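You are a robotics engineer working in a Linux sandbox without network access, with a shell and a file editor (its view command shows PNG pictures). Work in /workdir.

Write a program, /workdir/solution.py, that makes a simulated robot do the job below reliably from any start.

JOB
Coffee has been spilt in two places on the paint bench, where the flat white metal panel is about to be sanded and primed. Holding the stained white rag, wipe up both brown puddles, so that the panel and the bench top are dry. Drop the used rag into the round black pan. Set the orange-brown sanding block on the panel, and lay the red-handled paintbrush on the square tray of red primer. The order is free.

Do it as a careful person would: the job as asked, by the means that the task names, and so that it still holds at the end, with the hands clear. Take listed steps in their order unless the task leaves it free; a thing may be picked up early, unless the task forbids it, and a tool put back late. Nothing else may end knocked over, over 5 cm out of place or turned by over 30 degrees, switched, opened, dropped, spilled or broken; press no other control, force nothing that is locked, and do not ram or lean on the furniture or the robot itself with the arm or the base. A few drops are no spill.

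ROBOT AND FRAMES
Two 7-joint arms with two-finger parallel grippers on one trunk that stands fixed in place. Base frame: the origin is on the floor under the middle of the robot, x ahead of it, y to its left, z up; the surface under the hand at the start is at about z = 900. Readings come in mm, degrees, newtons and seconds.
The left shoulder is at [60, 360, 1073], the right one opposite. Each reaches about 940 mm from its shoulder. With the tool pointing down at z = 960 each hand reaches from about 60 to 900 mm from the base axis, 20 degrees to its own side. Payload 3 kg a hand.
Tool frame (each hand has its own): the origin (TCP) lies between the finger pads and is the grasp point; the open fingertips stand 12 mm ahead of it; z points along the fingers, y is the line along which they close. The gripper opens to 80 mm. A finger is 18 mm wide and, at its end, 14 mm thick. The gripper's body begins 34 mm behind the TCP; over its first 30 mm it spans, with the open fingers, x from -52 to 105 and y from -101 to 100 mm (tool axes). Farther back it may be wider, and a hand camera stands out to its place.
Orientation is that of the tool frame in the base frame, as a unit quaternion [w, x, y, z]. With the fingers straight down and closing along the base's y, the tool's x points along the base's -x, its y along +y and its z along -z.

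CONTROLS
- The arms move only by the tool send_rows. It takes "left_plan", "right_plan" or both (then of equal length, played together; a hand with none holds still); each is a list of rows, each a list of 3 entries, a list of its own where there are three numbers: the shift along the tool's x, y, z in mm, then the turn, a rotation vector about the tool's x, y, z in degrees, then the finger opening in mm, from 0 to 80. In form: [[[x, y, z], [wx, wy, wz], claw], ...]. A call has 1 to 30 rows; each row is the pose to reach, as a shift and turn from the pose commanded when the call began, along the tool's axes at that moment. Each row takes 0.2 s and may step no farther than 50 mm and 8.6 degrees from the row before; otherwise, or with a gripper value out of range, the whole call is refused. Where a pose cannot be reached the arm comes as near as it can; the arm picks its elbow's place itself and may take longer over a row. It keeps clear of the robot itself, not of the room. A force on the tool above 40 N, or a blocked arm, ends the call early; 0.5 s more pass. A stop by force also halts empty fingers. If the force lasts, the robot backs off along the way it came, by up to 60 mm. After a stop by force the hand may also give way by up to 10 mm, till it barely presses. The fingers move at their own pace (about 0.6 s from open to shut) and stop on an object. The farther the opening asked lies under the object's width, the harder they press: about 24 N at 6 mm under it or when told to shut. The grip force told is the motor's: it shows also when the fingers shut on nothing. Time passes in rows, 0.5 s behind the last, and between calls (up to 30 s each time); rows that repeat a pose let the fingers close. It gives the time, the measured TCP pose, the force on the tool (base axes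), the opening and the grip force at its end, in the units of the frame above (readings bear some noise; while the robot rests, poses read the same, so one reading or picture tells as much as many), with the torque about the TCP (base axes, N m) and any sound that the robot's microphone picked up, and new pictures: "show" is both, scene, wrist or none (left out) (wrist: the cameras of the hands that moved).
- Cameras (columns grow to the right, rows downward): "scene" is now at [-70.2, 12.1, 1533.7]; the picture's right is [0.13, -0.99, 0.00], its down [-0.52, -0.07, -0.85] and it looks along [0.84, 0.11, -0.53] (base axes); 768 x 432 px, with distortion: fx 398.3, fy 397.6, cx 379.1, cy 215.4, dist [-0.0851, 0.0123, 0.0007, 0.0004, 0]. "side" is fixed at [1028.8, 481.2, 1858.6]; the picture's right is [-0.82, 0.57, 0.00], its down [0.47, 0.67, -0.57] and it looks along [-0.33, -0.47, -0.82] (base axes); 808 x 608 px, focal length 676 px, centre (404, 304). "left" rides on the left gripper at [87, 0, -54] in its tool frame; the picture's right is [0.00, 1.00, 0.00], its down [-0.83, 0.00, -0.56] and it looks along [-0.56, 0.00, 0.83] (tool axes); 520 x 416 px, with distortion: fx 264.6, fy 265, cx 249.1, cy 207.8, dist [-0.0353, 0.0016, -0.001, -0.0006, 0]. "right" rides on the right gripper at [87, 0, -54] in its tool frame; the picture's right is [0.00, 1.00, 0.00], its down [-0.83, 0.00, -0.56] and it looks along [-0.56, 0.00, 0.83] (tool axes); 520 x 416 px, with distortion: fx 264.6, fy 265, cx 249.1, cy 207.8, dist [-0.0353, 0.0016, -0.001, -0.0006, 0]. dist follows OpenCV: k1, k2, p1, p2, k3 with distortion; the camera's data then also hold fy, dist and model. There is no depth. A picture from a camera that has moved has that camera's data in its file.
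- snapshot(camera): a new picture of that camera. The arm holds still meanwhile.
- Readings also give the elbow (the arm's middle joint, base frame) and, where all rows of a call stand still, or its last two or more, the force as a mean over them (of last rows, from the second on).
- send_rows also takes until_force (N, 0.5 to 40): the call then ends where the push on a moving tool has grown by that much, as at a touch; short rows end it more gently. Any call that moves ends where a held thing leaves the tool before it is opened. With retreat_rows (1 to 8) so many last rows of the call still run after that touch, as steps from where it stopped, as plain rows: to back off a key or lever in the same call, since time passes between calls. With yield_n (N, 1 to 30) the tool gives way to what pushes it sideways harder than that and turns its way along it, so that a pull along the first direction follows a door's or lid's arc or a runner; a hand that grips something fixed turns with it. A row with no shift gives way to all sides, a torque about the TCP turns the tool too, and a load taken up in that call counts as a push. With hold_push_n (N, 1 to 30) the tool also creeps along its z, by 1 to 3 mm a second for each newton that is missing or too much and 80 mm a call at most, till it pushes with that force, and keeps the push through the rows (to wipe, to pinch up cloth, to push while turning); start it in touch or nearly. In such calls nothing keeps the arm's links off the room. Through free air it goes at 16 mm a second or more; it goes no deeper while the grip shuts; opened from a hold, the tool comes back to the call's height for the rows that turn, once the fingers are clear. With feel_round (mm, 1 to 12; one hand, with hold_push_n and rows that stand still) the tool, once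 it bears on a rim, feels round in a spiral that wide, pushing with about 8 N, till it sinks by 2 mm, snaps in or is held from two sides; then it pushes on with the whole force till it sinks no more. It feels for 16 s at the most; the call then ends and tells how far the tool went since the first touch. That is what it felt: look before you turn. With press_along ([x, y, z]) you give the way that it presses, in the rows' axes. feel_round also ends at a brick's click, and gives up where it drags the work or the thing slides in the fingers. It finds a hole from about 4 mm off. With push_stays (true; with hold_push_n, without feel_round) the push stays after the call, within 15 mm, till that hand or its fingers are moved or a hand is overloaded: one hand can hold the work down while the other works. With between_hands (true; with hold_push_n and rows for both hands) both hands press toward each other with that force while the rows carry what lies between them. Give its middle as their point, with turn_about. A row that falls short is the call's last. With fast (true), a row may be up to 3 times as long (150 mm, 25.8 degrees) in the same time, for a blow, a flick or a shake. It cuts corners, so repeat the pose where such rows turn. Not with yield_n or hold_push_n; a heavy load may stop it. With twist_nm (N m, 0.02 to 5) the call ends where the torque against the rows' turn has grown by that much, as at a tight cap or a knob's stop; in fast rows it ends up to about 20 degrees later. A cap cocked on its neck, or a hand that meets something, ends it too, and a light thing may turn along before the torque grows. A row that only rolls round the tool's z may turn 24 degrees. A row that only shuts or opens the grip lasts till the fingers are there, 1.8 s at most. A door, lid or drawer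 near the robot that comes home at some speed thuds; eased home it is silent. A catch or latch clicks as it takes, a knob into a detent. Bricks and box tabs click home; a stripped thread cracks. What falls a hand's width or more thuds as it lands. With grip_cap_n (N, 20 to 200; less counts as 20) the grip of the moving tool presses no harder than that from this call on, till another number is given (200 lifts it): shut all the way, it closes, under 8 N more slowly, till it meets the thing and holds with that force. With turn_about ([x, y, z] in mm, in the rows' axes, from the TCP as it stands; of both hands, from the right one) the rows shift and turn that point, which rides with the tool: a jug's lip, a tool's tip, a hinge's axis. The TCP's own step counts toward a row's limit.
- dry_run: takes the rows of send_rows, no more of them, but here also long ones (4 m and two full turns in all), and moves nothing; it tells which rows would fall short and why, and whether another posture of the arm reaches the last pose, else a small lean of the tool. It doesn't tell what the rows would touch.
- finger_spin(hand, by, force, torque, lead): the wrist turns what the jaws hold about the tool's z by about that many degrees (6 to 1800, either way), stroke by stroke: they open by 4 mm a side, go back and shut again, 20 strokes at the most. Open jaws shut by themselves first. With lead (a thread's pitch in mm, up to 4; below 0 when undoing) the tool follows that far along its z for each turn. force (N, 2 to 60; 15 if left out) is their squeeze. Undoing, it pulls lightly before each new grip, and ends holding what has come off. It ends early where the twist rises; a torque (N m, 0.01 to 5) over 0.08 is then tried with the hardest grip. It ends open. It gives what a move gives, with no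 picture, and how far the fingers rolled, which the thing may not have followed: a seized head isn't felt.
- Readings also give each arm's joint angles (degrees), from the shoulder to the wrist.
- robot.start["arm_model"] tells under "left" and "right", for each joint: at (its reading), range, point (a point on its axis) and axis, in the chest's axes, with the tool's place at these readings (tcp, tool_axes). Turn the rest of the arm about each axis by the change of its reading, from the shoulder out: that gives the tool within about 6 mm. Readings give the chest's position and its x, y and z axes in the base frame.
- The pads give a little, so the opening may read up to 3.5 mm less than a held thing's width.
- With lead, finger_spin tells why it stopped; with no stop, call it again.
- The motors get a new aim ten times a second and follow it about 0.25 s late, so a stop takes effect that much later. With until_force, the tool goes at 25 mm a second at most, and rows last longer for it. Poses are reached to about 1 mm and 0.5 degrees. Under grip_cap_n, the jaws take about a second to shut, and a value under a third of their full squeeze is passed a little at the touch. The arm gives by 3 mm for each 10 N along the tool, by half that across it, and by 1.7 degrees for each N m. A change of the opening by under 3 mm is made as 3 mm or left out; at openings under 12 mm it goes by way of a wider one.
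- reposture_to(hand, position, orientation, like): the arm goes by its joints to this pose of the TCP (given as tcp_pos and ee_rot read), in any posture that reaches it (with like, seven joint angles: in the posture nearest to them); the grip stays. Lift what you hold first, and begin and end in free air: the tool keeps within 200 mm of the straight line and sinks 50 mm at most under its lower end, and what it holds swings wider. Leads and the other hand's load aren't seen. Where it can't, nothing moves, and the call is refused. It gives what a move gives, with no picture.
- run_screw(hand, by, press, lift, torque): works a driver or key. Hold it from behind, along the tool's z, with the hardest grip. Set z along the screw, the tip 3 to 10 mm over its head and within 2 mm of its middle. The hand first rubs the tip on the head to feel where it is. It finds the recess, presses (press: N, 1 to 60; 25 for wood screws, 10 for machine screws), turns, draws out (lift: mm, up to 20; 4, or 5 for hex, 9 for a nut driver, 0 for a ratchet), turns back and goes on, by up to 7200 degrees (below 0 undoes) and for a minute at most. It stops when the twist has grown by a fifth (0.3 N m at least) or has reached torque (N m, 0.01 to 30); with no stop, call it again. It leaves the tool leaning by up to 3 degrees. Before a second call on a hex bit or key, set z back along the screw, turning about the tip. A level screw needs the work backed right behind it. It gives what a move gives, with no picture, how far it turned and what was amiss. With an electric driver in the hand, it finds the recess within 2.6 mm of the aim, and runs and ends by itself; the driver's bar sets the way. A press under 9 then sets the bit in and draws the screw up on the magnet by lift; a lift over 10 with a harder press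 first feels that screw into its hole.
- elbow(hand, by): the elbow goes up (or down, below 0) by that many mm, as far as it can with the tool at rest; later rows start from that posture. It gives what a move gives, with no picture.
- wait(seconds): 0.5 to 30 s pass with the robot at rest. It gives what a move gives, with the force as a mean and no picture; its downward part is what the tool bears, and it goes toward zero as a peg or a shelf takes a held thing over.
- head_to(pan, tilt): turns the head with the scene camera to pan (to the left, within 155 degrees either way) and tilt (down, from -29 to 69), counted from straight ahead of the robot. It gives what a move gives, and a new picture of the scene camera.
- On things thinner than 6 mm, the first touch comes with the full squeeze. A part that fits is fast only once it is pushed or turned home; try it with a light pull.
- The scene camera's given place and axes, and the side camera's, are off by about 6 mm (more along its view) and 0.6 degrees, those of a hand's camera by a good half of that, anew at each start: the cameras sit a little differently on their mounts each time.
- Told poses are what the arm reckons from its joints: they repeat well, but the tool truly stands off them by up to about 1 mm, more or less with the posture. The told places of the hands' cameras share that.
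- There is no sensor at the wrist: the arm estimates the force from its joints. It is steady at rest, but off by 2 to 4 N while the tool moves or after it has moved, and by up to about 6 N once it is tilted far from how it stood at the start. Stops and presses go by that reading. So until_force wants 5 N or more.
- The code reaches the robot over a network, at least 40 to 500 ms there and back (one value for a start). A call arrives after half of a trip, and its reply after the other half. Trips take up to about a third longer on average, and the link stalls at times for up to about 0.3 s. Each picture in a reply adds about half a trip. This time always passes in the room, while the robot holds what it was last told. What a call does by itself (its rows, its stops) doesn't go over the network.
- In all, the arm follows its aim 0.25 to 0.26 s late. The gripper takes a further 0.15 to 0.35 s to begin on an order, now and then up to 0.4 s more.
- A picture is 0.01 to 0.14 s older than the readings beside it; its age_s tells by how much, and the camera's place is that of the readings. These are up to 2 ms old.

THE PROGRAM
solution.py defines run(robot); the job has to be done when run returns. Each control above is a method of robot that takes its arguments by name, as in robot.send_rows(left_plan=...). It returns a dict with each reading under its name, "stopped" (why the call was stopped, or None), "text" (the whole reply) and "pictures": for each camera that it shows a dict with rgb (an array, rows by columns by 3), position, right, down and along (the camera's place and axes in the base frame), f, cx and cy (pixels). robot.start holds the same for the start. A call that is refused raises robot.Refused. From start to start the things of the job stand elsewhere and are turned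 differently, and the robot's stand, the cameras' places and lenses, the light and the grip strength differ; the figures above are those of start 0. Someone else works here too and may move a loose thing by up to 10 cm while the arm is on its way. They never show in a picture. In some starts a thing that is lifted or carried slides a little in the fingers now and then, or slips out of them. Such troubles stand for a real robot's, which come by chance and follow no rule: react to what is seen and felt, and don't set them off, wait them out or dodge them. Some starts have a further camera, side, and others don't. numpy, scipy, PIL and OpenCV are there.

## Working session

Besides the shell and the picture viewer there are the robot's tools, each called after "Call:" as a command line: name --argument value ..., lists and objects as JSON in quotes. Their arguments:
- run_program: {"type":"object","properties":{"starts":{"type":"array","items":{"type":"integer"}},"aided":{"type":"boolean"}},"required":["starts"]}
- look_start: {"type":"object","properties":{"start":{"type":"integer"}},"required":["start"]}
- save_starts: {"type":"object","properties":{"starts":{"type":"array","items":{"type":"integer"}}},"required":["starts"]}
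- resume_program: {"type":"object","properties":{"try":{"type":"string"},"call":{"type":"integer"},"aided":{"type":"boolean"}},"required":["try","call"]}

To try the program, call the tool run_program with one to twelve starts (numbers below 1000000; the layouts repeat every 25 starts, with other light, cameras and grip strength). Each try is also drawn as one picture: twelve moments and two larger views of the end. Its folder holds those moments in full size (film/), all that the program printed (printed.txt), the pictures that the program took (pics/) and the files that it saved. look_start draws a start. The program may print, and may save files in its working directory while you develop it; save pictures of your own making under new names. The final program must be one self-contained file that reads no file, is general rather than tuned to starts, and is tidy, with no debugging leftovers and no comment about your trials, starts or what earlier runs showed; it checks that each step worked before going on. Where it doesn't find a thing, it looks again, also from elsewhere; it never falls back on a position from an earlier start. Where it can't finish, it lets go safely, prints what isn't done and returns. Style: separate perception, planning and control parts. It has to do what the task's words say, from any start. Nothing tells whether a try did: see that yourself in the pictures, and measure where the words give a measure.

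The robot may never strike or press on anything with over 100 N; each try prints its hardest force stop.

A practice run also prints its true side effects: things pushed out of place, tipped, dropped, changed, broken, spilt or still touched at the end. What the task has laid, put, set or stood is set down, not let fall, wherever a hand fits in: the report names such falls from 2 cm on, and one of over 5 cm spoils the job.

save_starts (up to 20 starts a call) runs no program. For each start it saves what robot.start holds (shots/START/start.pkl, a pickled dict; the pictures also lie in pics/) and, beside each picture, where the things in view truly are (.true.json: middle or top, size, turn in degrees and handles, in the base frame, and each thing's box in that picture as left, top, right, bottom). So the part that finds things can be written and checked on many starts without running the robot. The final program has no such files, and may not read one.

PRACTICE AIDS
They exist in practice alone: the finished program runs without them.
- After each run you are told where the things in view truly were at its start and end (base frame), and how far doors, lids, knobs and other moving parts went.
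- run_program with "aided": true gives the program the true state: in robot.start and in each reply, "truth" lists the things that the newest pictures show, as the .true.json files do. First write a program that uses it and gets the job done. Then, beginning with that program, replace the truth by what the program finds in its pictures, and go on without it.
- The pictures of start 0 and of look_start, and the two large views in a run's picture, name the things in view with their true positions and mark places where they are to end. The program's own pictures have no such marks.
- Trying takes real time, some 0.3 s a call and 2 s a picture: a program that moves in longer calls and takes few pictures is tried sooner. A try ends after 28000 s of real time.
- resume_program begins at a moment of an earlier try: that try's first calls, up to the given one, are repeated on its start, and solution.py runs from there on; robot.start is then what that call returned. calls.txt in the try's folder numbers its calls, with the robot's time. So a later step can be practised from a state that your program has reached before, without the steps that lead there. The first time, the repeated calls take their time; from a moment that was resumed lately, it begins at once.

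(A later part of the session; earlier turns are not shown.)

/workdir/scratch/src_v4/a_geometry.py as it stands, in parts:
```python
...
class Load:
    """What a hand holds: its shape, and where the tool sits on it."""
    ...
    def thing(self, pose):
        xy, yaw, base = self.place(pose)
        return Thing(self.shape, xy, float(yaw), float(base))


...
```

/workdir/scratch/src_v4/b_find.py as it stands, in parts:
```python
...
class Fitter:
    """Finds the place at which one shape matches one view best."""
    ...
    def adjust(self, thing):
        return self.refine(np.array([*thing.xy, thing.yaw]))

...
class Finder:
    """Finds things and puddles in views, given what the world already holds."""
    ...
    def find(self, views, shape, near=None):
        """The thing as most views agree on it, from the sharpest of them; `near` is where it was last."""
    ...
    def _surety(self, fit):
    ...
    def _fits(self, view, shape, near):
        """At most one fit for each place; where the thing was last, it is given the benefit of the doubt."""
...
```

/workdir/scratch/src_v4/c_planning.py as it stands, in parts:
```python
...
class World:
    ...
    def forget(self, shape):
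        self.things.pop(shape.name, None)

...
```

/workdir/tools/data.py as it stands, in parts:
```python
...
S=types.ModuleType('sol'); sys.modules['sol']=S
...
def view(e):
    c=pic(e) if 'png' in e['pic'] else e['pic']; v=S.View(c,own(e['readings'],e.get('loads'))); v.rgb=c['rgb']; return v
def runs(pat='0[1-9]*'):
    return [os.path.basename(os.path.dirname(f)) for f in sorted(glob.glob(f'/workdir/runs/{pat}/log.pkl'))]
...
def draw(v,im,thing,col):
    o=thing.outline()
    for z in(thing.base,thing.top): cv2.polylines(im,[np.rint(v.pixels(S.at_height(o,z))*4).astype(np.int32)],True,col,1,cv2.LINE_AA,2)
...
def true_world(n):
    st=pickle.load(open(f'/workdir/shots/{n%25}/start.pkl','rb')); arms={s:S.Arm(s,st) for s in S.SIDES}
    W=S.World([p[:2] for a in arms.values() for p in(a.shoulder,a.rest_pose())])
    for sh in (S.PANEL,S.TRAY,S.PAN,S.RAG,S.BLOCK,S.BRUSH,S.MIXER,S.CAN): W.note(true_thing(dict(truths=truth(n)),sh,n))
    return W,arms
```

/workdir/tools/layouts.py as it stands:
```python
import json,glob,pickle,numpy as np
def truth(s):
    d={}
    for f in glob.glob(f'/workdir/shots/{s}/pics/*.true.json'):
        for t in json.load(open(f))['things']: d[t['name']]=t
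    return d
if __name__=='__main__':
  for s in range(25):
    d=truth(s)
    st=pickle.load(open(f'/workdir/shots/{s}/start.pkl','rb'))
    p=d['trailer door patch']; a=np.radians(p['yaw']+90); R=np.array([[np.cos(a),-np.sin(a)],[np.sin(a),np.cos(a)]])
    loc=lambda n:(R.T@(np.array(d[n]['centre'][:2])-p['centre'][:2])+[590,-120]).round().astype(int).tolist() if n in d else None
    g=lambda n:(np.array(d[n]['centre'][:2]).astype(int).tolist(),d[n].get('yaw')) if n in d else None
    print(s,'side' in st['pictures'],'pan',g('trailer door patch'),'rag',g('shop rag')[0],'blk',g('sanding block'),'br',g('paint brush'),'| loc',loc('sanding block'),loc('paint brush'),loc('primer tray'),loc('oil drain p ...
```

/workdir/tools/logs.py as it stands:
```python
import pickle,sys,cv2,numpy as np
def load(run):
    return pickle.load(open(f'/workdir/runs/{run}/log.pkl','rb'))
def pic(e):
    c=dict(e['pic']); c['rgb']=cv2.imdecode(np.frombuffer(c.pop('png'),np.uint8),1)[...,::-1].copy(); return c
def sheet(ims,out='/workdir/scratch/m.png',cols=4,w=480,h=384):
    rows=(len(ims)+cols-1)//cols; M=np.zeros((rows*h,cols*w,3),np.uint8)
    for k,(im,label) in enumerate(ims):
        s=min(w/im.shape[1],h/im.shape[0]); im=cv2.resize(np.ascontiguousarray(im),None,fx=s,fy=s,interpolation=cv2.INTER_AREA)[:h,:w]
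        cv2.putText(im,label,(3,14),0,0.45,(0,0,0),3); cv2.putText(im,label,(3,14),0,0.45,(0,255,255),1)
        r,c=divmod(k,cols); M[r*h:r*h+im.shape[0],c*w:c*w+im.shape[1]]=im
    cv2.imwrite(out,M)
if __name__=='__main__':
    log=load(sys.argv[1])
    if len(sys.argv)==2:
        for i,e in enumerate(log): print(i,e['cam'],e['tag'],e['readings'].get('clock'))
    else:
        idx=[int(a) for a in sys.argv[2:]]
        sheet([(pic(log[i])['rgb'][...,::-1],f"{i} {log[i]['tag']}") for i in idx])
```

Call:
resume_program --try "033_start239" --call 160

```text
start 239: the program ran to its end; ended at 453 s after 2 calls; force stops 0; side effects: paint brush is still touched; picture: runs/035_start239/film.png
truly, at the start (base frame, mm): shop rag middle [721.0, -369.0, 901.0], its own corners [[698.0, -246.0, 901.0], [599.0, -391.0, 901.0], [743.0, -487.0, 903.0], [843.0, -349.0, 901.0]], 100% lying open; oil drain pan middle [537.0, -269.0, 930.0], turned 45.0 degrees; sanding block middle [912.0, 240.0, 915.0], turned -78.0 degrees; trailer door patch middle [544.0, -7.0, 906.0], turned -135.0 degrees; paint brush middle [668.0, 158.0, 908.0], turned -65.0 degrees; primer tray middle [841.0, 120.0, 908.0], turned 45.0 degrees
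truly, at the end (base frame, mm): shop rag middle [534.0, -279.0, 924.0], its own corners [[484.0, -280.0, 905.0], [546.0, -316.0, 905.0], [550.0, -300.0, 906.0], [470.0, -248.0, 905.0]], 29% lying open; oil drain pan middle [537.0, -269.0, 930.0], turned 45.0 degrees; sanding block middle [545.0, -4.0, 927.0], turned -135.0 degrees; trailer door patch middle [544.0, -7.0, 906.0], turned -135.0 degrees; paint brush middle [842.0, 132.0, 954.0], turned -150.0 degrees; primer tray middle [841.0, 120.0, 908.0], turned 45.0 degrees; spray gun hose middle [1007.0, -62.0, 906.0]; spray gun trigger middle [1019.0, -99.0, 964.0], turned to -0.0 degrees (shut 0.0, open 22.0); spray gun middle [1040.0, -78.0, 999.0], turned -135.0 degrees; paint mixer lid middle [1193.0, 192.0, 1157.0], turned to -0.0 degrees (shut 0.0, open 100.0); sealed enamel can middle [1054.0, 502.0, 950.0], turned -135.0 degrees
truly, parts that move: spray gun trigger turns from 0 (shut) to 22 (open) degrees: -0 at the start, -0 to -0 on the way, -0 at the end; paint mixer timer dial turns from 0 (shut) to 180 (open) degrees: 0 at the start, 0 to 0 on the way, 0 at the end; paint mixer lid turns from 0 (shut) to 100 (open) degrees: -0 at the start, -0 to -0 on the way, -0 at the end; paint bench buckle drawer slides from 0 (shut) to 359 (open) mm: 0 at the start, 0 to 0 on the way, 0 at the end
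{'stopped': None, 'text': "clock: 452.0\nleft_tcp_pos: [820.0, 119.0, 962.2]\nleft_ee_rot: [-0.032, 0.957, 0.258, 0.127]\nleft_ft_force: [1.8, 0.8, -1.2]\nleft_wrist_torque: [-0.15, 0.16, -0.04]\nleft_gripper_width: 50.2\nleft_finger_force: 42.1\nleft_joint angles: [163.7, -82.1, -89.4, 61.1, -97.8, 90.1, -105.2]\nleft_elbow: [384.0, 367.9, 1117.0]\nleft hand out of reach, approached as far as the arm can: row 21 (row 21: joint 1 at its end (1 is at the shoulder); short by 11.0 mm and 0.0 degrees)\nright_tcp_pos: [359.7, -390.0, 1303.3]\nright_ee_rot: [-0.001, 0.0, 1.0, 0.001]\nright_ft_force: [2.8, 1.9, 1.2]\nright_wrist_torque: [-0.37, 0.26, -0.27]\nright_gripper_width: 80.2\nright_finger_force: 0.0\nright_joint angles: [-34.1, -44.7, 15.7, 121.7, 11.3, 101.8, -20.5]\nright_elbow: [-65.0, -248.7, 1354.1]\nleft joints allow a turn about the tool's z of: [100.0, -220.0]\nchest position: [-0.0, 0.0, 1072.8]\nchest axes: [[1.0, -0.0001, 0.0001], [0.0001, 1.0, 0.0001], [-0.0001, -0.0001, 1.0]]\nhead pan, tilt: [8.0, 37.9]", 'clock': 452.0, 'left_tcp_pos': [820.0, 119.0, 962.2], 'left_ee_rot': [-0.032, 0.957, 0.258, 0.127], 'left_ft_force': [1.8, 0.8, -1.2], 'left_wrist_torque': [-0.15, 0.16, -0.04], 'left_gripper_width': 50.2, 'left_finger_force': 42.1, 'left_joint angles': [163.7, -82.1, -89.4, 61.1, -97.8, 90.1, -105.2], 'left_elbow': [384.0, 367.9, 1117.0], 'left hand out of reach, approached as far as the arm can': 'row 21 (row 21: joint 1 at its end (1 is at the shoulder); short by 11.0 mm and 0.0 degrees)', 'right_tcp_pos': [359.7, -390.0, 1303.3], 'right_ee_rot': [-0.001, 0.0, 1.0, 0.001], 'right_ft_force': [2.8, 1.9, 1.2], 'right_wrist_torque': [-0.37, 0.26, -0.27], 'right_gripper_width': 80.2, 'right_finger_force': 0.0, 'right_joint angles': [-34.1, -44.7, 15.7, 121.7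, 11.3, 101.8, -20.5], 'right_elbow': [-65.0, -248.7, 1354.1], "left joints allow a turn about the tool's z of": [100.0, -220.0], 'chest position': [-0.0, 0.0, 1072.8], 'chest axes': [[1.0, -0.0001, 0.0001], [0.0001, 1.0, 0.0001], [-0.0001, -0.0001, 1.0]], 'head pan, tilt': [8.0, 37.9]}
```

```bash
cd /workdir; cp scratch/final_v5.py solution.py; export OMP_NUM_THREADS=1; ls runs/034_start239; cat src/b_find.py | sed -n 1,265p
```

```text
calls.txt
film
film.png
pics
printed.txt
solution.py
state.pkl


class Probe:
    """Samples a view round many trial places (x, y, yaw) of one shape; `gap` is how far beside an edge."""

    def __init__(self, view, places, base, gap):
        self.view, self.base, self.gap = view, base, gap
        self.xy, self.yaw = places[:, None, :2], places[:, None, 2]

    def at(self, layer, local, height):
        return self.view.sample(layer, at_height(self.xy + turned(local, self.yaw), self.base + height))

    def step(self, layer, rim, low, high):
        """Inside minus outside, across the outline that a rim with walls from low to high shows."""
        points, normals = (turned(part, self.yaw) for part in rim)
        points = points + self.xy
        height = self.base + np.where(((self.view.position[:2] - points) * normals).sum(-1) > 0, low, high)
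        inner, outer = (self.view.sample(layer, at_height(points + side * self.gap * normals, height))
                        for side in (-1, 1))
        return inner - outer

    def flanks(self, layer, outline, heights):
        """Inside minus outside, across the upright edges that bound a body on the left and on the right."""
        corners = self.xy + turned(outline, self.yaw)
        sight = unit(self.xy - self.view.position[:2])
        angle = bearing(turned(corners - self.view.position[:2], -bearing(sight)))
        steps = []
        for side, index in ((1, angle.argmax(1)), (-1, angle.argmin(1))):
            corner = np.repeat(corners[np.arange(len(corners)), index][:, None], len(heights), 1)
            outward = side * self.gap * turned(sight, 90)
            inner, outer = (self.view.sample(layer, at_height(corner + way * outward, self.base + np.array(heights)))
                            for way in (-1, 1))
            steps.append(inner - outer)
        return np.hstack(steps)

    def mottle(self, points, height, spacing):
        """How much the light differs between neighbouring points."""
        here = self.at("light", points, height)
        return sum(np.abs(here - self.at("light", points + shift, height)) for shift in spacing * np.eye(2)) / 2


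def share(values, least_seen=0.6):
    """The mean of each row's values that are in sight; a row counts for less the more of it is hidden."""
    seen, count = np.isfinite(values).sum(-1), values.shape[-1]
    return np.nansum(values, -1) / np.maximum(seen + 0.15 * (count - seen), least_seen * count)


def mirrored(profile):
    """The counter-clockwise outline of a body with these (x, half width) along its axis."""
    profile = np.array(profile, float)
    return np.vstack([profile * [1, -1], profile[::-1]])


def bright(light):
    return ramp(light, 0.0, 0.25)


def dark(light):
    return ramp(light, -0.3, -0.6)


def panel_match(probe):
    face = np.vstack([lattice(span, (-62, 50), 3, 5) for span in ((-105, -62), (52, 95))])
    edge = share(np.tanh(probe.step("light", rim_of(PANEL.outline(), 18), PANEL.height, PANEL.height) / 0.2))
    plain = ramp(probe.mottle(face, PANEL.height, 12), 0.09, 0.03)
    return 0.6 * edge + 0.4 * share(plain * bright(probe.at("light", face, PANEL.height)))


def rag_match(probe):
    face = lattice((-72, 58), (-72, 58), 7, 7)
    edge = share(np.tanh(probe.step("light", rim_of(RAG.outline(), 14), 2, 2) / 0.2))
    blotched = ramp(share(np.minimum(probe.mottle(face, 2, 14), 0.3)), 0.05, 0.1)
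    grey = share(ramp(probe.at("brown", face, 2) + probe.at("red", face, 2), 0.3, 0.15))
    return (0.6 * edge + 0.4 * share(bright(probe.at("light", face, 2))) * blotched) * ramp(grey, 0.3, 0.9)


def pan_match(probe):
    rim = rim_of(ring(PAN.radius, 36), 30)
    edge = share(np.tanh(-probe.step("light", rim, 0, PAN.height) / 0.25))
    walls = np.hstack([probe.at("light", ring(PAN.radius - 4, 18), height) for height in (15, 45)])
    return 0.65 * edge + 0.35 * share(dark(walls))


def tray_match(probe):
    rim = rim_of(TRAY.outline(-7), 12)
    red, light = (np.tanh(probe.step(layer, rim, 14, 14) / 0.25) for layer in ("red", "light"))
    fill = share(ramp(probe.at("red", lattice((-54, 54), (-44, 44), 6, 5), 14), 0.12, 0.35))
    return 0.6 * share(np.maximum(red, light * ramp(fill, 0.1, 0.4)[:, None])) + 0.4 * fill


def block_match(probe):
    rim, face = rim_of(BLOCK.outline(), 9), lattice((-46, 46), (-22, 22), 6, 4)
    body = share(np.tanh(probe.step("brown", rim, 0, BLOCK.height) / 0.15))
    top = share(np.tanh(np.fmax(probe.step("yellow", rim, 20, BLOCK.height) / 0.15,
                                probe.step("light", rim, BLOCK.height, BLOCK.height) / 0.4)))
    fill = sum(share(ramp(probe.at(layer, face, BLOCK.height), 0.1, 0.2)) for layer in ("yellow", "brown")) / 2
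    return 0.4 * body + 0.25 * top + 0.35 * fill


def clean_brush_match(probe):
    handle = share(np.tanh(probe.step("red", rim_of(mirrored(HANDLE_PROFILE), 9), 8, 10) / 0.25))
    bristles = share(np.tanh(-probe.step("light", rim_of(mirrored(BRISTLE_PROFILE), 12), 5, 13) / 0.25), 0.4)
    red = share(ramp(probe.at("red", lattice((-98, 2), (-5, 5), 8, 2), 14), 0.15, 0.45))
    black = share(dark(probe.at("light", lattice((60, 100), (-15, 15), 3, 3), 13)), 0.4)
    return 0.4 * handle + 0.2 * bristles + 0.25 * red + 0.15 * black


def coated_brush_match(probe):
    """Once the brush has lain in the primer it is red at both ends, which is all that shows beside the tray."""
    rim = rim_of(1.025 * mirrored(HANDLE_PROFILE + BRISTLE_PROFILE), 9)
    edge = share(np.tanh(probe.step("red", rim, 8, 12) / 0.25), 0.3)
    ends = [share(ramp(probe.at("red", face, 13), 0.1, 0.3), 0.3)
            for face in (lattice((-104, -50), (-7, 7), 6, 2), lattice((60, 105), (-18, 18), 6, 3))]
    return 0.6 * edge + 0.4 * np.minimum(*ends)


def brush_match(probe):
    return np.maximum(clean_brush_match(probe), coated_brush_match(probe))


def can_match(probe):
    facing = CAN.radius * heading(np.linspace(-65, 65, 7))
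    bands = np.hstack([probe.at("red", facing, height) for height in (8, 18, 82, 90)])
    edge = probe.flanks("red", CAN.outline(), (8, 18, 82, 90))
    lid = probe.at("red", ring(28, 8), CAN.height)
    foot = probe.step("red", (facing, unit(facing)), 2, 2)
    return (0.4 * share(ramp(bands, 0.2, 0.45)) + 0.15 * share(np.tanh(edge / 0.25))
            + 0.2 * share(np.tanh(foot / 0.25)) + 0.25 * share(ramp(lid, 0.3, 0.1)) * share(ramp(bands, 0.1, 0.3)))


def mixer_match(probe):
    outline = MIXER.outline()
    edge = np.hstack([probe.step("orange", rim_of(outline, 24), 10, MIXER.height),
                      probe.flanks("orange", outline, np.linspace(25, 240, 9))])
    body = np.hstack([probe.at("orange", lattice((-90, 90), (-80, 80), 3, 3), height) for height in (40, 130, 220)])
    return 0.6 * share(np.tanh(edge / 0.15), 0.4) + 0.4 * share(ramp(body, 0.1, 0.25), 0.4)


@dataclass(frozen=True)
class Looks:
    """How a shape is told in a picture.

    It stands out in `layer` (lighter if `sign` is 1) between two radii, as its `mimics` do too;
    `match` scores trial places, whose yaws repeat after `period`.
    """
    layer: str
    sign: int
    radii: tuple
    match: object
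    period: float
    enough: float
    mimics: tuple = ()


LOOKS = {
    PANEL: Looks("light", 1, (70, 170), panel_match, 180, 0.62),
    RAG: Looks("light", 1, (70, 140), rag_match, 90, 0.52, (PANEL, PAN)),
    PAN: Looks("light", -1, (75, 125), pan_match, 0, 0.62),
    TRAY: Looks("red", 1, (45, 110), tray_match, 180, 0.6),
    BLOCK: Looks("yellow", 1, (24, 80), block_match, 180, 0.62),
    BRUSH: Looks("red", 1, (10, 45), brush_match, 360, 0.45, (TRAY,)),
    CAN: Looks("red", 1, (35, 90), can_match, 0, 0.6, (TRAY, BRUSH)),
    MIXER: Looks("orange", 1, (90, 260), mixer_match, 90, 0.55),
}
ENOUGH_FOLDS = 0.27


def raster(centre, extent, spacing):
    offsets = np.arange(-extent, extent + 1, spacing)
    return centre + np.stack(np.meshgrid(offsets, offsets), -1)


def local_mean(values, size):
    """The mean of the values that are in sight within a square of `size` cells."""
    seen = np.isfinite(values)
    total = ndimage.uniform_filter(np.where(seen, values, 0.0), size, mode="constant")
    weight = ndimage.uniform_filter(1.0 * seen, size, mode="constant")
    return total / np.maximum(weight, 0.05)


@dataclass(frozen=True)
class Fit:
    thing: Thing
    score: float
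    grain: float


@dataclass(frozen=True)
class Blot:
    puddle: Puddle
    area: float
    whole: bool
    grain: float

    @property
    def xy(self):
        return self.puddle.xy


class Fitter:
    """Finds the place at which one shape matches one view best."""

    def __init__(self, view, shape, base):
        self.view, self.shape, self.base, self.looks = view, shape, base, LOOKS[shape]

    def match(self, places, gap):
        if self.shape.round:
            places[:, 2] = bearing(self.view.position[:2] - places[:, :2])
        gap = max(gap, 0.9 * self.view.grain(places[:, :2].mean(0)))
        return self.looks.match(Probe(self.view, places, self.base, gap))

    def hints(self, centre, extent, count):
        """Places at which the shape's layer stands out from what is round it."""
        spacing = np.clip(self.looks.radii[0] / 2, 8, 18)
        xy = raster(centre, extent, spacing)
        points = at_height(xy, self.base + 0.6 * self.shape.height)
        values = self.looks.sign * self.view.sample(self.looks.layer, points)
        inner, outer = (local_mean(values, 1 + round(1.7 * radius / spacing)) for radius in self.looks.radii)
        standout = np.where(np.isfinite(values), inner - outer, -1.0)
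        peaks = (standout == ndimage.maximum_filter(standout, 5)) & (standout > 0.02)
        return xy[peaks][np.argsort(-standout[peaks])[:count]]

    def around(self, xy):
        """The best of a coarse set of places round a hint, and its score."""
        stride = np.clip(self.shape.width / 8, 8, 20)
        along = across = stride * (np.arange(-7, 8) if self.shape is MIXER else np.arange(-3, 4))
        if self.shape is BRUSH:
            along, across = np.arange(-8, 108, 12), stride * np.arange(-1, 2)
        x, y, yaw = combinations(along, across, np.arange(0, max(self.looks.period, 1), 10))
        places = np.column_stack([xy + turned(np.column_stack([x, y]), yaw), yaw])
        scores = self.match(places, 0.9 * stride)
        return places[scores.argmax()], scores.max()

    def refine(self, place):
        """Climb from a place (x, y, yaw) to the best match near it."""
        moves = np.column_stack(combinations((0, -1, 1), (0, -1, 1), (0,) if self.shape.round else (0, -1, 1)))
        blur = 5 if self.shape is RAG else 1.5
        for stride in (8, 4, 2, 1):
            for _ in range(8):
                places = place + moves * stride * [1, 1, math.degrees(1 / self.shape.radius)]
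                best = self.match(places, stride + blur).argmax()
                place = places[best]
                if best == 0:
                    break
        thing = Thing(self.shape, place[:2], float(wrapped(place[2])), self.base)
        return Fit(thing, float(self.match(place[None], 3 + blur)[0]), self.view.grain(thing.xy))

    def adjust(self, thing):
        return self.refine(np.array([*thing.xy, thing.yaw]))

    def candidates(self, centre, extent):
        """The best matches within `extent` of the centre."""
        trials = [self.around(xy) for xy in self.hints(centre, extent, 5 if extent < 300 else 10)]
        return [self.refine(place) for place, _ in sorted(trials, key=lambda trial: -trial[1])[:3]]


class Finder:
    """Finds things and puddles in views, given what the world already holds."""
    WORK_AREA = np.array([600.0, 0.0]), 1250.0
    REACH = 930.0
    BENCH_SPAN = 700.0

    def __init__(self, world, shoulders):
        self.world, self.shoulders = world, np.array(shoulders)
```

```bash
cd /workdir; sed -n 314,345p src/b_find.py; grep -n "def unchanged" -A32 src/b_find.py; cat tools/data.py
```

```text
    def _without_mimics(self, view, shape):
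        looks = LOOKS[shape]
        return view.without([thing.corners(2) for thing in self._as_seen(view, looks.mimics)], looks.layer)

    def _without_things(self, view, layer):
        things = self._as_seen(view, (TRAY, PAN, BLOCK, BRUSH, *FIXTURES))
        return view.without([thing.corners(5) for thing in things], layer)

    # ---- The rag, once it has been handled ----

    def _folds(self, view, xy):
        """How densely light, pale edges run in all directions round each cell of a raster of 4 mm."""
        view = self._without_things(view, "light")
        light, brown, red = (view.sample(layer, at_height(xy, BENCH_Z + 20)) for layer in ("light", "brown", "red"))
        light[ndimage.binary_dilation(brown + red > 0.33, iterations=2) | (self.world.bench_margin(xy) < -50)] = np.nan
        down, across = np.nan_to_num(np.gradient(np.where(np.isfinite(light), local_mean(light, 2), np.nan)))
        edges = ramp(np.hypot(across, down), 0.03, 0.1) * ramp(local_mean(light, 7), -0.65, -0.3)
        directed = edges * np.exp(2j * np.arctan2(down, across))
        every, aligned = (np.abs(ndimage.gaussian_filter(a, 4, mode="constant")) for a in (edges, directed))
        return ndimage.gaussian_filter(every - aligned, 4, mode="constant")

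    def _heaps(self, view, shape, near):
        """The rag as a heap, or as a flat square if it has fallen open."""
        xy = raster(near.xy, 220, 4.0) if near else raster(self.world.middle(), 700, 4.0)
        folds = self._folds(view, xy)
        likely = np.exp(-(np.linalg.norm(xy - near.xy, axis=-1) / 130) ** 2 / 2) if near else 1.0
        peak = np.unravel_index(np.argmax(folds * likely), folds.shape)
        if folds[peak] < ENOUGH_FOLDS:
            return []
        weight = np.maximum(folds - 0.6 * folds[peak], 0) * (np.linalg.norm(xy - xy[peak], axis=-1) < 80)
        middle = np.tensordot(weight, xy) / weight.sum()
        if near and apart(middle, near.xy) < 50:
351:    def unchanged(self, earlier, later, thing):
352-        """Whether a thing lies in the later view as in the earlier: by its outline, or the rag by its pattern."""
353-        if thing.shape in (BLOCK, BRUSH):
354-            fit, = self._fits(later, thing.shape, thing)
355-            return fit.score > 0.28 and apart(fit.thing.xy, thing.xy) < 28
356-        points = at_height(raster(thing.xy, thing.shape.radius, 3.0), (thing.base + thing.top) / 2)
357-        lights = [view.sample("light", points) for view in (earlier, later)]
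358-        seen = np.isfinite(lights).all(0)
359-        patterns = [(local_mean(light, 5) - local_mean(light, 21))[seen] for light in lights]
360-        return seen.sum() < 400 or unit(patterns[0]) @ unit(patterns[1]) > 0.35
361-
362-    # ---- Puddles and the pan ----
363-
364-    def _blots(self, view, centre, extent, height):
365-        """Brown blots that are darker than the surface at that height."""
366-        spacing = 3.0 if extent < 300 else 6.0
367-        view = self._without_things(view, "coffee")
368-        xy = raster(centre, extent, spacing)
369-        brown, light = (view.sample(layer, at_height(xy, height)) for layer in ("coffee", "light"))
370-        plain = local_mean(np.where(brown < 0.1, light, np.nan), round(130 / spacing))
371-        least_tint = 0.12 if height == BENCH_Z else 0.2
372-        labels, count = ndimage.label((brown > least_tint) & (light < plain - 0.08))
373-        beside_hidden = ndimage.binary_dilation(np.isnan(brown), iterations=2)
374-        blots = []
375-        for cells in (labels == label for label in range(1, count + 1)):
376-            middle = xy[cells].mean(0)
377-            radius = spacing + np.linalg.norm(xy[cells] - middle, axis=1).max()
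378-            blots.append(Blot(Puddle(at_height(middle, height), radius), cells.sum() * spacing ** 2,
379-                              not beside_hidden[cells].any(), view.grain(middle)))
380-        return blots
381-
382-    def puddles(self, views):
383-        """The plainest puddle on the panel, and the plainest on the bench."""
"""Dataset of logged pictures with truth, and the perception under test."""
import sys,types,glob,os,pickle,numpy as np,cv2
sys.path.insert(0,'/workdir/tools')
from logs import load,pic,sheet
from layouts import truth
from scipy.spatial.transform import Rotation as Rot
S=types.ModuleType('sol'); sys.modules['sol']=S
files=[f for f in 'a_geometry b_view b_find c_planning'.split() if os.path.exists(f'/workdir/src/{f}.py')]
src=''.join(open('/workdir/src/'+f+'.py').read() for f in files); open('/tmp/sol_%d.py'%os.getpid(),'w').write(src)
exec(compile(src,'/tmp/sol_%d.py'%os.getpid(),'exec'),S.__dict__)
NAMES = {'rag': 'shop rag', 'pan': 'oil drain pan', 'panel': 'trailer door patch', 'tray': 'primer tray','sanding block': 'sanding block', 'paintbrush': 'paint brush'}
def own(r,loads=None):
    out=[]
    for side,sg in(('left',1),('right',-1)):
        w,x,y,z=r[side+'_ee_rot']; R=Rot.from_quat([x,y,z,w]).as_matrix(); p=np.array(r[side+'_tcp_pos'],float)
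        l=(loads or {}).get(side); th=None
        if l: th=S.Load(**dict(l,shape=S.Shape(**l['shape']))).thing(S.pose_from_axes(p,R))
        out.append(S.OwnHand(p,R,r[side+'_gripper_width'],np.array([60,sg*360,1073.]),np.array(r[side+'_elbow'],float),th))
    return out
def view(e):
    c=pic(e) if 'png' in e['pic'] else e['pic']; v=S.View(c,own(e['readings'],e.get('loads'))); v.rgb=c['rgb']; return v
def runs(pat='0[1-9]*'):
    return [os.path.basename(os.path.dirname(f)) for f in sorted(glob.glob(f'/workdir/runs/{pat}/log.pkl'))]
def shots():
    for s in range(25):
        st=pickle.load(open(f'/workdir/shots/{s}/start.pkl','rb'))
        for cam in('scene','left','right'): yield s,dict(cam=cam,tag='start',pic=st['pictures'][cam],readings=st,truths=truth(s))
def frame(run):
    n=int(run.split('start')[1].split('_')[0])%25 if isinstance(run,str) else run
    p=truth(n)['trailer door patch']
    return (lambda x,y:np.array(p['centre'][:2])+S.turned([x-590,y+120],p['yaw']+90)),p['yaw']
def true_thing(e,shape,run):
    loc,yaw=frame(run)
    if shape is S.MIXER: return S.Thing(shape,loc(908,480),yaw)
    if shape is S.CAN: return S.Thing(shape,loc(590,600))
    t=e['truths'].get(NAMES[shape.name])
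    if t is None: return None
    if shape is S.RAG:
        c=np.array(t['own_corners'],float); return S.Thing(shape,np.array(t['centre'][:2]),float(S.bearing(c[1]-c[0])))
    return S.Thing(shape,np.array(t['centre'][:2]),t['yaw'],t['foot_top_z'][0])
def draw(v,im,thing,col):
    o=thing.outline()
    for z in(thing.base,thing.top): cv2.polylines(im,[np.rint(v.pixels(S.at_height(o,z))*4).astype(np.int32)],True,col,1,cv2.LINE_AA,2)
def rebuild(e,n):
    """World and arms as at a log entry."""
    st=pickle.load(open(f'/workdir/shots/{n%25}/start.pkl','rb')); arms={s:S.Arm(s,st) for s in S.SIDES}
    W=S.World([p[:2] for a in arms.values() for p in(a.shoulder,a.rest_pose())])
    for t in e['world'].values():
        sh=[s for s in vars(S).values() if isinstance(s,S.Shape) and s.name==t['shape']['name'] and s.round==t['shape']['round']][0]
        W.note(S.Thing(**dict(t,shape=sh)))
    return W,arms
def true_world(n):
    st=pickle.load(open(f'/workdir/shots/{n%25}/start.pkl','rb')); arms={s:S.Arm(s,st) for s in S.SIDES}
    W=S.World([p[:2] for a in arms.values() for p in(a.shoulder,a.rest_pose())])
    for sh in (S.PANEL,S.TRAY,S.PAN,S.RAG,S.BLOCK,S.BRUSH,S.MIXER,S.CAN): W.note(true_thing(dict(truths=truth(n)),sh,n))
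    return W,arms
```

```bash
cd /workdir; export OMP_NUM_THREADS=1; cat > scratch/t239.py <<'EOF'
import sys,json; sys.path.insert(0,'tools')
from data import *
np.set_printoptions(suppress=True,precision=1)
st=pickle.load(open('runs/034_start239/state.pkl','rb'))
W,arms=true_world(14)
r=st['start']
def P(name):
    c=json.load(open(f'runs/033_start239/pics/{name}.json')); c['rgb']=cv2.imread(f'runs/033_start239/pics/{name}.png')[...,::-1].copy(); return c
F=S.Finder(W,[a.shoulder[:2] for a in arms.values()])
print(W[S.TRAY], W[S.MIXER].xy)
W.forget(S.BRUSH)
load=S.Load(S.BRUSH,14.5,20,-7.5,0)
for nm in ('119_left','120_scene','123_left','124_scene'):
    e=dict(pic=P(nm),readings=r,loads=dict(left=dict(vars(load),shape=vars(S.BRUSH))))
    v=view(e)
    for f in F._fits(v,S.TRAY,W[S.TRAY]): print(nm,f.thing.xy,round(f.thing.yaw),round(f.score,2),round(F._surety(f),2))
    print('  stay',S.Fitter(v,S.TRAY,900.).adjust(W[S.TRAY]).score)
EOF
python3 scratch/t239.py; cat src/b_view.py | sed -n 1,170p
```

```text
Thing(shape=Shape(name='tray', length=140, width=120, height=16, round=False, extras=()), xy=array([841., 120.]), yaw=45.0, base=900.0) [1193.1  192.4]
119_left [835. 118.] 52 0.24 -0.36
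  stay 0.23970495073495118
120_scene [792.6 114.4] 47 0.77 0.17
  stay 0.41480180996377225
123_left [836. 117.] 53 0.27 -0.33
  stay 0.2660096823134356
124_scene [792.6 114.4] 47 0.77 0.17
  stay 0.4076665632395101


# ======================================================================================
# Perception
# ======================================================================================

@dataclass(frozen=True)
class OwnHand:
    """Where a hand, its arm and its load are, so that pictures can be read round them."""
    position: np.ndarray
    axes: np.ndarray
    opening: float
    shoulder: np.ndarray
    elbow: np.ndarray
    load: Thing = None

    def solids(self):
        """Convex solids, each as its corners."""
        boxes = [box_points(box) for box in list(HAND_BOXES) + finger_boxes(self.opening)]
        solids = [self.position + (box + 3 * np.sign(box - box.mean(0))) @ self.axes.T for box in boxes]
        ball = np.vstack([at_height(ring(math.sqrt(1 - z * z), 8), z) for z in (-0.8, 0, 0.8)])
        hub, flange = (self.position - depth * self.axes[:, 2] for depth in (215, 140))
        for a, b, radius in ((self.shoulder, self.elbow, 85), (self.elbow, hub, 85), (hub, flange, 60)):
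            solids += [centre + radius * ball for centre in np.linspace(a, b, 8)]
        return solids + ([self._load_solid()] if self.load else [])

    def _load_solid(self):
        load = self.load
        if not load.shape.round:
            return load.corners(4)
        drape = (28, load.top), (48, load.top - 40), (42, load.base), (25, load.base - 40)
        return np.vstack([at_height(load.xy + ring(radius, 10), z) for radius, z in drape])


def ramp(value, low, high):
    return np.clip((value - low) / (high - low), 0, 1)


def band(value, low, high, soft):
    return np.minimum(ramp(value, low - soft, low), ramp(value, high + soft, high))


def grey_point(chroma):
    """The commonest tint near to neutral: the colour of grey things in this light."""
    centre = np.array([0.05, 0.07])
    for width in (0.15, 0.1, 0.07, 0.07):
        weight = np.exp(-((chroma - centre) ** 2).sum(1) / (2 * width ** 2))
        centre = weight @ chroma / (weight.sum() + 1e-9)
    return centre


class View:
    """One picture, as layers of colour evidence that can be sampled at points in the room."""
    SHADOW_TINT = np.array([6, 0, 2.5], np.float32)
    USUAL_LIGHT = -0.2

    def __init__(self, picture, own_hands):
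        self.position = np.array(picture["position"], float)
        self.axes = np.array([picture["right"], picture["down"], picture["along"]], float)
        self.focal = np.array([picture["f"], picture.get("fy", picture["f"])])
        self.centre = np.array([picture["cx"], picture["cy"]])
        self.distortion = picture.get("dist", np.zeros(5))
        self.layers = self._layers(picture["rgb"])
        hidden = self.covered(solid for hand in own_hands for solid in hand.solids())
        for layer in self.layers.values():
            layer[hidden] = np.nan

    def _layers(self, rgb):
        smooth = cv2.GaussianBlur(rgb.astype(np.float32), (0, 0), 0.7)
        logs = np.log(smooth - self.SHADOW_TINT + 10)
        chroma = logs[..., :2] - logs[..., 1:]
        chroma -= grey_point(chroma[::4, ::4].reshape(-1, 2)).astype(np.float32)
        hue, strength = bearing(chroma), np.linalg.norm(chroma, axis=-1)
        burnt_out = ramp(smooth[..., 0], 240, 252)
        hue -= burnt_out * np.clip(hue - 60, 0, 60)
        light = logs.mean(-1) - math.log(128)
        exposure = 0.6 * (np.median(light[::4, ::4]) - self.USUAL_LIGHT)
        return {"light": light - exposure,
                "red": strength * band(hue, -12, 19, 8),
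                "orange": strength * band(hue, 28, 48, 7),
                "yellow": strength * band(hue, 54, 66, 8),
                "brown": strength * band(hue, 28, 66, 8),
                "coffee": strength * band(hue, 17, 66, 8)}

    def without(self, solids, layer):
        """The same view, with one layer blanked where the solids show."""
        rest = copy.copy(self)
        rest.layers = {**self.layers, layer: np.where(self.covered(solids), np.float32(np.nan), self.layers[layer])}
        return rest

    def pixels(self, points):
        """Where points (..., 3) show in the picture; far outside it if they are not before the lens."""
        seen = (points - self.position) @ self.axes.T
        depth = np.maximum(seen[..., 2], 1.0)
        x, y = seen[..., 0] / depth, seen[..., 1] / depth
        k1, k2, p1, p2, k3 = self.distortion
        r2 = np.minimum(x * x + y * y, 3.0)
        gain = 1 + r2 * (k1 + r2 * (k2 + r2 * k3))
        bent = np.stack([x * gain + 2 * p1 * x * y + p2 * (r2 + 2 * x * x),
                         y * gain + 2 * p2 * x * y + p1 * (r2 + 2 * y * y)], -1)
        return np.clip(bent * self.focal + self.centre, -9000, 9000)

    def covered(self, solids):
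        """The pixels in which convex solids show."""
        mask = np.zeros(self.layers["light"].shape, np.uint8)
        for corners in solids:
            ahead = corners[(corners - self.position) @ self.axes[2] > 25]
            if len(ahead) >= 3:
                cv2.fillConvexPoly(mask, cv2.convexHull(np.rint(self.pixels(ahead)).astype(np.int32)), 1)
        return mask.astype(bool)

    def sample(self, layer, points):
        """A layer's values at points (rows, columns, 3); NaN where they are out of sight."""
        image = self.layers[layer] if isinstance(layer, str) else layer.astype(np.float32)
        return cv2.remap(image, self.pixels(points).astype(np.float32), None, cv2.INTER_LINEAR,
                         borderMode=cv2.BORDER_CONSTANT, borderValue=math.nan)

    def grain(self, xy):
        """About how many millimetres of the bench near xy a pixel spans."""
        ray = at_height(xy, BENCH_Z) - self.position
        return float(ray @ ray / max(abs(ray[2]), 50) / self.focal[0])


class HandCamera:
    """Corrects where a hand's camera sits sideways, by the open fingers that mirror each other in its pictures."""
    FINGER_ROWS, FINGER_DEPTH = slice(270, 400), 100.0

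    def __init__(self):
        self.edges = []
        self.error = 0.0

    def learn(self, picture):
        grey = cv2.GaussianBlur(np.log(picture["rgb"].mean(-1) + 8), (0, 0), 1.2)[self.FINGER_ROWS]
        self.edges.append([cv2.Sobel(grey, -1, 1, 0), cv2.Sobel(grey, -1, 0, 1)])
        across, down = np.clip(np.median(self.edges, axis=0), -0.6, 0.6)
        left = np.arange(60, 230)
        sums = round(2 * picture["cx"]) + np.arange(-44, 45)
        symmetry = [(down[:, left] * down[:, total - left] - across[:, left] * across[:, total - left]).sum()
                    for total in sums]
        self.error = (sums[np.argmax(symmetry)] / 2 - picture["cx"]) * self.FINGER_DEPTH / picture["f"]

    def corrected(self, picture):
        return dict(picture, position=np.array(picture["position"]) - self.error * np.array(picture["right"]))
```

```bash
cd /workdir; export OMP_NUM_THREADS=1; cat >> scratch/t239.py <<'EOF'
r2=dict(r); r2['left_tcp_pos']=[360,390,1303]; r2['left_elbow']=[-70,266,1357]; r2['left_ee_rot']=[0,0,1,0]
for nm in ('004_scene','005_scene','006_scene','084_scene'):
    v=view(dict(pic=P(nm),readings=r2))
    for sh in (S.TRAY,S.PANEL,S.PAN):
        t=F.find([v],sh,W[sh]); print(nm,sh.name,None if t is None else t.xy-W[sh].xy)
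v=view(dict(pic=P('120_scene'),readings=r,loads=dict(left=dict(vars(load),shape=vars(S.BRUSH)))))
for sh in (S.TRAY,S.PANEL,S.PAN):
    t=F.find([v],sh,W[sh]); print('120',sh.name,None if t is None else t.xy-W[sh].xy)
im=v.rgb[...,::-1].copy(); m=np.isnan(v.layers['red']); im[m]=(0.6*im[m]+[0,80,0]).astype(np.uint8)
draw(v,im,W[S.TRAY],(255,255,0)); draw(v,im,F.find([v],S.TRAY,W[S.TRAY]),(0,255,255)); draw(v,im,W[S.PANEL],(255,255,0))
cv2.imwrite('scratch/m.png',cv2.resize(im[120:330,300:520],None,fx=4,fy=4,interpolation=cv2.INTER_CUBIC))
EOF
python3 scratch/t239.py | tail -15
```

```text
004_scene tray [-43.  -9.]
004_scene panel [-30.  -8.]
004_scene pan [-29.  -6.]
005_scene tray [-37.   4.]
005_scene panel [-28.   6.]
005_scene pan [-36.  15.]
006_scene tray [-44.  -3.]
006_scene panel [-33.  -1.]
006_scene pan [-38.  11.]
084_scene tray [-46.   4.]
084_scene panel [-32.  -1.]
084_scene pan [-45.  13.]
120 tray [-48.4  -5.6]
120 panel [-33.   0.]
120 pan [-38.  12.]
```

View /workdir/scratch/m.png

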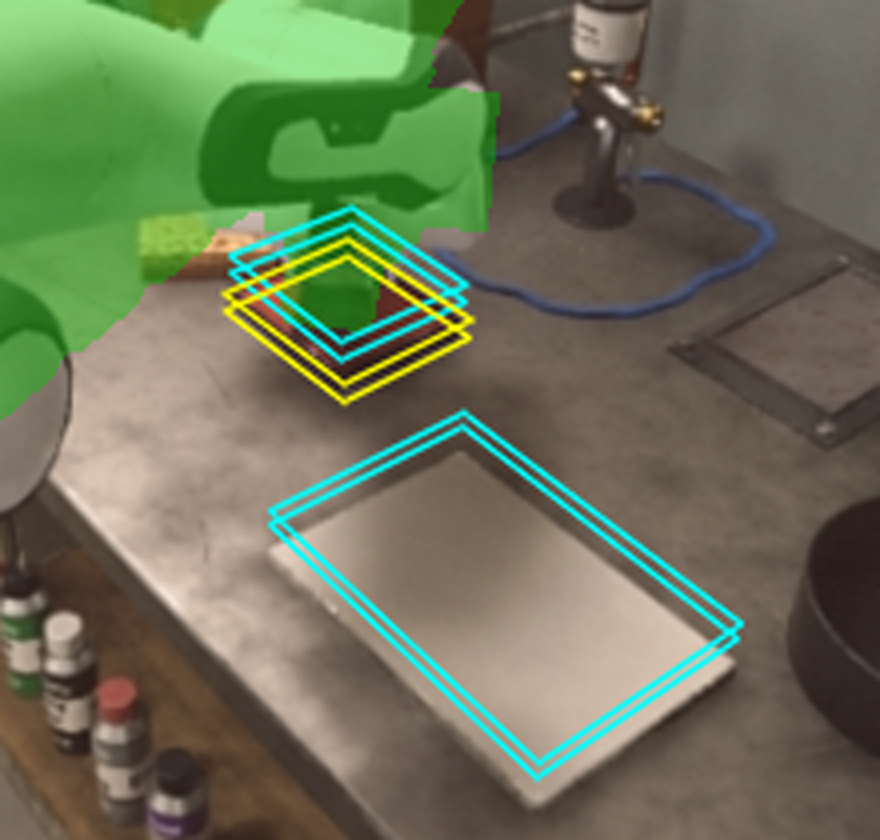

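```bash
cd /workdir; export OMP_NUM_THREADS=1; cat > scratch/joints.py <<'EOF'
import sys; sys.path.insert(0,'tools')
from data import *
np.set_printoptions(suppress=True,precision=0,linewidth=200)
rs=runs('0[12]*')
print(len(rs))
for run in rs:
    L=pickle.load(open(f'runs/{run}/log.pkl','rb'))
    out=[]
    for side in S.SIDES:
        J=np.array([e['readings'][side+'_joint angles'] for e in L])
        i=np.abs(J[:,2]).argmax()
        out.append(f"{side} max|j1| {np.abs(J[:,0]).max():4.0f} max|j3| {np.abs(J[:,2]).max():4.0f} end {J[-1,:3]}")
    print(run,' | '.join(out))
EOF
python3 scratch/joints.py | tail -45; python3 -c "
import pickle,numpy as np
st=pickle.load(open('shots/14/start.pkl','rb'))
for s in ('left','right'):
    m=st['arm_model'][s]
    for k in m: print(s,k,m[k])
"
```

```text
013_start51 left max|j1|    6 max|j3|    5 end [  1. -42.  -4.] | right max|j1|   18 max|j3|   14 end [ 14.  42. -14.]
013_start53 left max|j1|   10 max|j3|    5 end [  3. -42.  -5.] | right max|j1|   36 max|j3|   63 end [-2. 36. 62.]
013_start82 left max|j1|  138 max|j3|  110 end [-78. -54.  50.] | right max|j1|   36 max|j3|   16 end [ 23. -45. -16.]
014_start51 left max|j1|    6 max|j3|    5 end [  1. -42.  -4.] | right max|j1|  135 max|j3|  153 end [-92. -69.  33.]
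014_start54 left max|j1|   38 max|j3|   37 end [-38. -46.  18.] | right max|j1|  122 max|j3|  114 end [-98. -72.  33.]
014_start62 left max|j1|    4 max|j3|    6 end [  1. -42.  -4.] | right max|j1|  137 max|j3|  153 end [-130.   53.  152.]
015_start51 left max|j1|   30 max|j3|   40 end [-15.  19.  13.] | right max|j1|   51 max|j3|   58 end [-49. -49.  23.]
015_start52 left max|j1|   32 max|j3|   36 end [ 0. 52. -4.] | right max|j1|   56 max|j3|   43 end [-54. -49.  25.]
015_start55 left max|j1|  127 max|j3|  113 end [ 32.  53. -48.] | right max|j1|   32 max|j3|   37 end [-31. -44.  14.]
015_start56 left max|j1|   29 max|j3|   36 end [-3. 37. 22.] | right max|j1|   52 max|j3|   39 end [-52. -49.  24.]
015_start60 left max|j1|  130 max|j3|  126 end [-120.  -34.  114.] | right max|j1|   19 max|j3|   32 end [-19. -43.   7.]
015_start64 left max|j1|  157 max|j3|  130 end [ 69.  -3. -32.] | right max|j1|   41 max|j3|   38 end [-39. -46.  18.]
016_start51 left max|j1|   47 max|j3|   58 end [-27.  26.  51.] | right max|j1|   20 max|j3|   32 end [-17. -42.   6.]
016_start52 left max|j1|   25 max|j3|   46 end [-22.  26.  46.] | right max|j1|   64 max|j3|   54 end [-62. -53.  28.]
016_start55 left max|j1|  159 max|j3|  133 end [-20.  34.  38.] | right max|j1|   34 max|j3|   40 end [-33. -45.  15.]
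016_start58 left max|j1|   19 max|j3|   34 end [ -0. -10.  31.] | right max|j1|   35 max|j3|   34 end [-35. -45.  16.]
016_start59 left max|j1|  161 max|j3|  153 end [-23.  51.  48.] | right max|j1|  132 max|j3|  153 end [-100.   68.  147.]
016_start63 left max|j1|  161 max|j3|  131 end [-132.  -58.  113.] | right max|j1|   25 max|j3|   37 end [-22. -43.   9.]
017_start59 left max|j1|    1 max|j3|    4 end [  1. -42.  -4.] | right max|j1|   14 max|j3|    7 end [ 10. -21.   7.]
023_start1001 left max|j1|   28 max|j3|   19 end [ -5. -42.   0.] | right max|j1|   24 max|j3|   43 end [-9. 27. 43.]
023_start1015 left max|j1|  111 max|j3|   76 end [ 56.  -7. -27.] | right max|j1|   56 max|j3|   53 end [-55. -50.  25.]
023_start1026 left max|j1|   26 max|j3|   21 end [ -8. -42.   1.] | right max|j1|   25 max|j3|   47 end [-13.  25.  47.]
023_start1032 left max|j1|   49 max|j3|   55 end [-3. -8. -0.] | right max|j1|   36 max|j3|   16 end [ 22. -45. -15.]
023_start1048 left max|j1|   30 max|j3|   22 end [  1. -42.  -4.] | right max|j1|   32 max|j3|   54 end [-15.  29.  52.]
023_start1054 left max|j1|   54 max|j3|   28 end [ 54. -13. -18.] | right max|j1|   34 max|j3|   13 end [-25. -43.  11.]
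024_start1007 left max|j1|   60 max|j3|   50 end [-21.  -8.  16.] | right max|j1|   44 max|j3|   20 end [ 30. -46. -20.]
024_start1012 left max|j1|   35 max|j3|   22 end [17. -1. 15.] | right max|j1|   50 max|j3|   41 end [-49. -49.  23.]
024_start1015 left max|j1|   46 max|j3|   54 end [25. -7.  1.] | right max|j1|   46 max|j3|   72 end [-45. -47.  21.]
024_start1019 left max|j1|   34 max|j3|   19 end [-24. -43.  10.] | right max|j1|   40 max|j3|   67 end [-6. 40. 62.]
024_start1020 left max|j1|   34 max|j3|   23 end [ 33. -11.   3.] | right max|j1|   33 max|j3|   22 end [-30. -44.  14.]
024_start55 left max|j1|   49 max|j3|   26 end [ 40.  -5. -13.] | right max|j1|   32 max|j3|   36 end [-31. -44.  14.]
024_start59 left max|j1|   49 max|j3|   27 end [ 49.  -7. -18.] | right max|j1|   51 max|j3|   36 end [-50. -49.  23.]
024_start63 left max|j1|   35 max|j3|   42 end [  7. -14.  17.] | right max|j1|   26 max|j3|   41 end [-26. -44.  11.]
025_start1001 left max|j1|    9 max|j3|    6 end [  3. -42.  -5.] | right max|j1|    8 max|j3|   25 end [-0. 61. 18.]
025_start1010 left max|j1|    6 max|j3|    7 end [  2. -42.  -4.] | right max|j1|   15 max|j3|   18 end [ 2. 61. 13.]
025_start1015 left max|j1|    1 max|j3|    3 end [ -0. -42.  -3.] | right max|j1|   14 max|j3|   12 end [ 4. 38.  6.]
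025_start1032 left max|j1|   27 max|j3|   26 end [-7. 39. 18.] | right max|j1|   36 max|j3|   16 end [ 23. -45. -16.]
025_start113 left max|j1|    3 max|j3|    4 end [  1. -42.  -4.] | right max|j1|   27 max|j3|   13 end [14. 32. -3.]
025_start121 left max|j1|    7 max|j3|    2 end [ -6. -42.   0.] | right max|j1|   16 max|j3|   11 end [ 5. 38.  5.]
025_start52 left max|j1|    4 max|j3|    4 end [  0. -42.  -3.] | right max|j1|    5 max|j3|    7 end [-3. 30.  3.]
025_start55 left max|j1|    6 max|j3|    6 end [  1. -42.  -4.] | right max|j1|   22 max|j3|   10 end [ 8. 37.  1.]
025_start56 left max|j1|    4 max|j3|    5 end [  0. -42.  -3.] | right max|j1|   23 max|j3|   12 end [11. 30. -5.]
025_start58 left max|j1|    4 max|j3|    5 end [  0. -42.  -4.] | right max|j1|   13 max|j3|    7 end [ 5. 30.  1.]
028_start216 left max|j1|   62 max|j3|   48 end [ 53. -10. -21.] | right max|j1|   46 max|j3|   18 end [-14. -42.   5.]
029_start216 left max|j1|   35 max|j3|   30 end [ 10. -10.  21.] | right max|j1|   15 max|j3|    5 end [-15. -42.   5.]
left at [11.71, -9.15, 6.1, 98.89, 0.95, 90.21, 17.72]
left range [[-164.0, 164.0], [-99.0, 99.0], [-164.0, 164.0], [6.0, 174.0], [-164.0, 164.0], [-33.0, 179.0], [-209.0, 119.0]]
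left point [[60.0, 360.0, 0.0], [60.0, 360.0, 0.0], [10.8, 370.2, 312.0], [88.3, 345.2, 325.0], [453.4, 227.0, 408.9], [453.4, 227.0, 408.9], [537.2, 200.2, 301.9]]
left axis [[0.0, 0.0, -1.0], [0.203, 0.9792, 0.0], [0.1557, -0.0323, -0.9873], [0.3045, 0.9524, 0.0169], [-0.9525, 0.3046, -0.0037], [0.3046, 0.9525, 0.0003], [0.0, -0.0003, 1.0]]
left slides [False, False, False, False, False, False, False]
left tcp [537.2, 200.2, 201.9]
left tool_axes [[-1.0, 0.0002, 0.0], [0.0002, 1.0, 0.0003], [0.0, 0.0003, -1.0]]
right at [5.04, 2.36, 2.95, 97.63, -0.12, 80.03, 7.99]
right range [[-164.0, 164.0], [-99.0, 99.0], [-164.0, 164.0], [6.0, 174.0], [-164.0, 164.0], [-33.0, 179.0], [-209.0, 119.0]]
right point [[60.0, -360.0, 0.0], [60.0, -360.0, 0.0], [72.9, -358.9, 315.7], [154.6, -347.4, 312.3], [543.3, -292.9, 327.0], [543.3, -292.9, 327.0], [630.4, -280.7, 220.0]]
right axis [[0.0, 0.0, 1.0], [-0.0878, 0.9961, 0.0], [0.0409, 0.0036, 0.9992], [-0.1389, 0.9903, 0.0021], [0.9753, 0.1372, -0.1734], [-0.1393, 0.9903, 0.0], [-0.0003, 0.0, -1.0]]
right slides [False, False, False, False, False, False, False]
right tcp [630.3, -280.7, 120.0]
right tool_axes [[-1.0, -0.0002, 0.0003], [-0.0002, 1.0, 0.0], [-0.0003, 0.0, -1.0]]
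```

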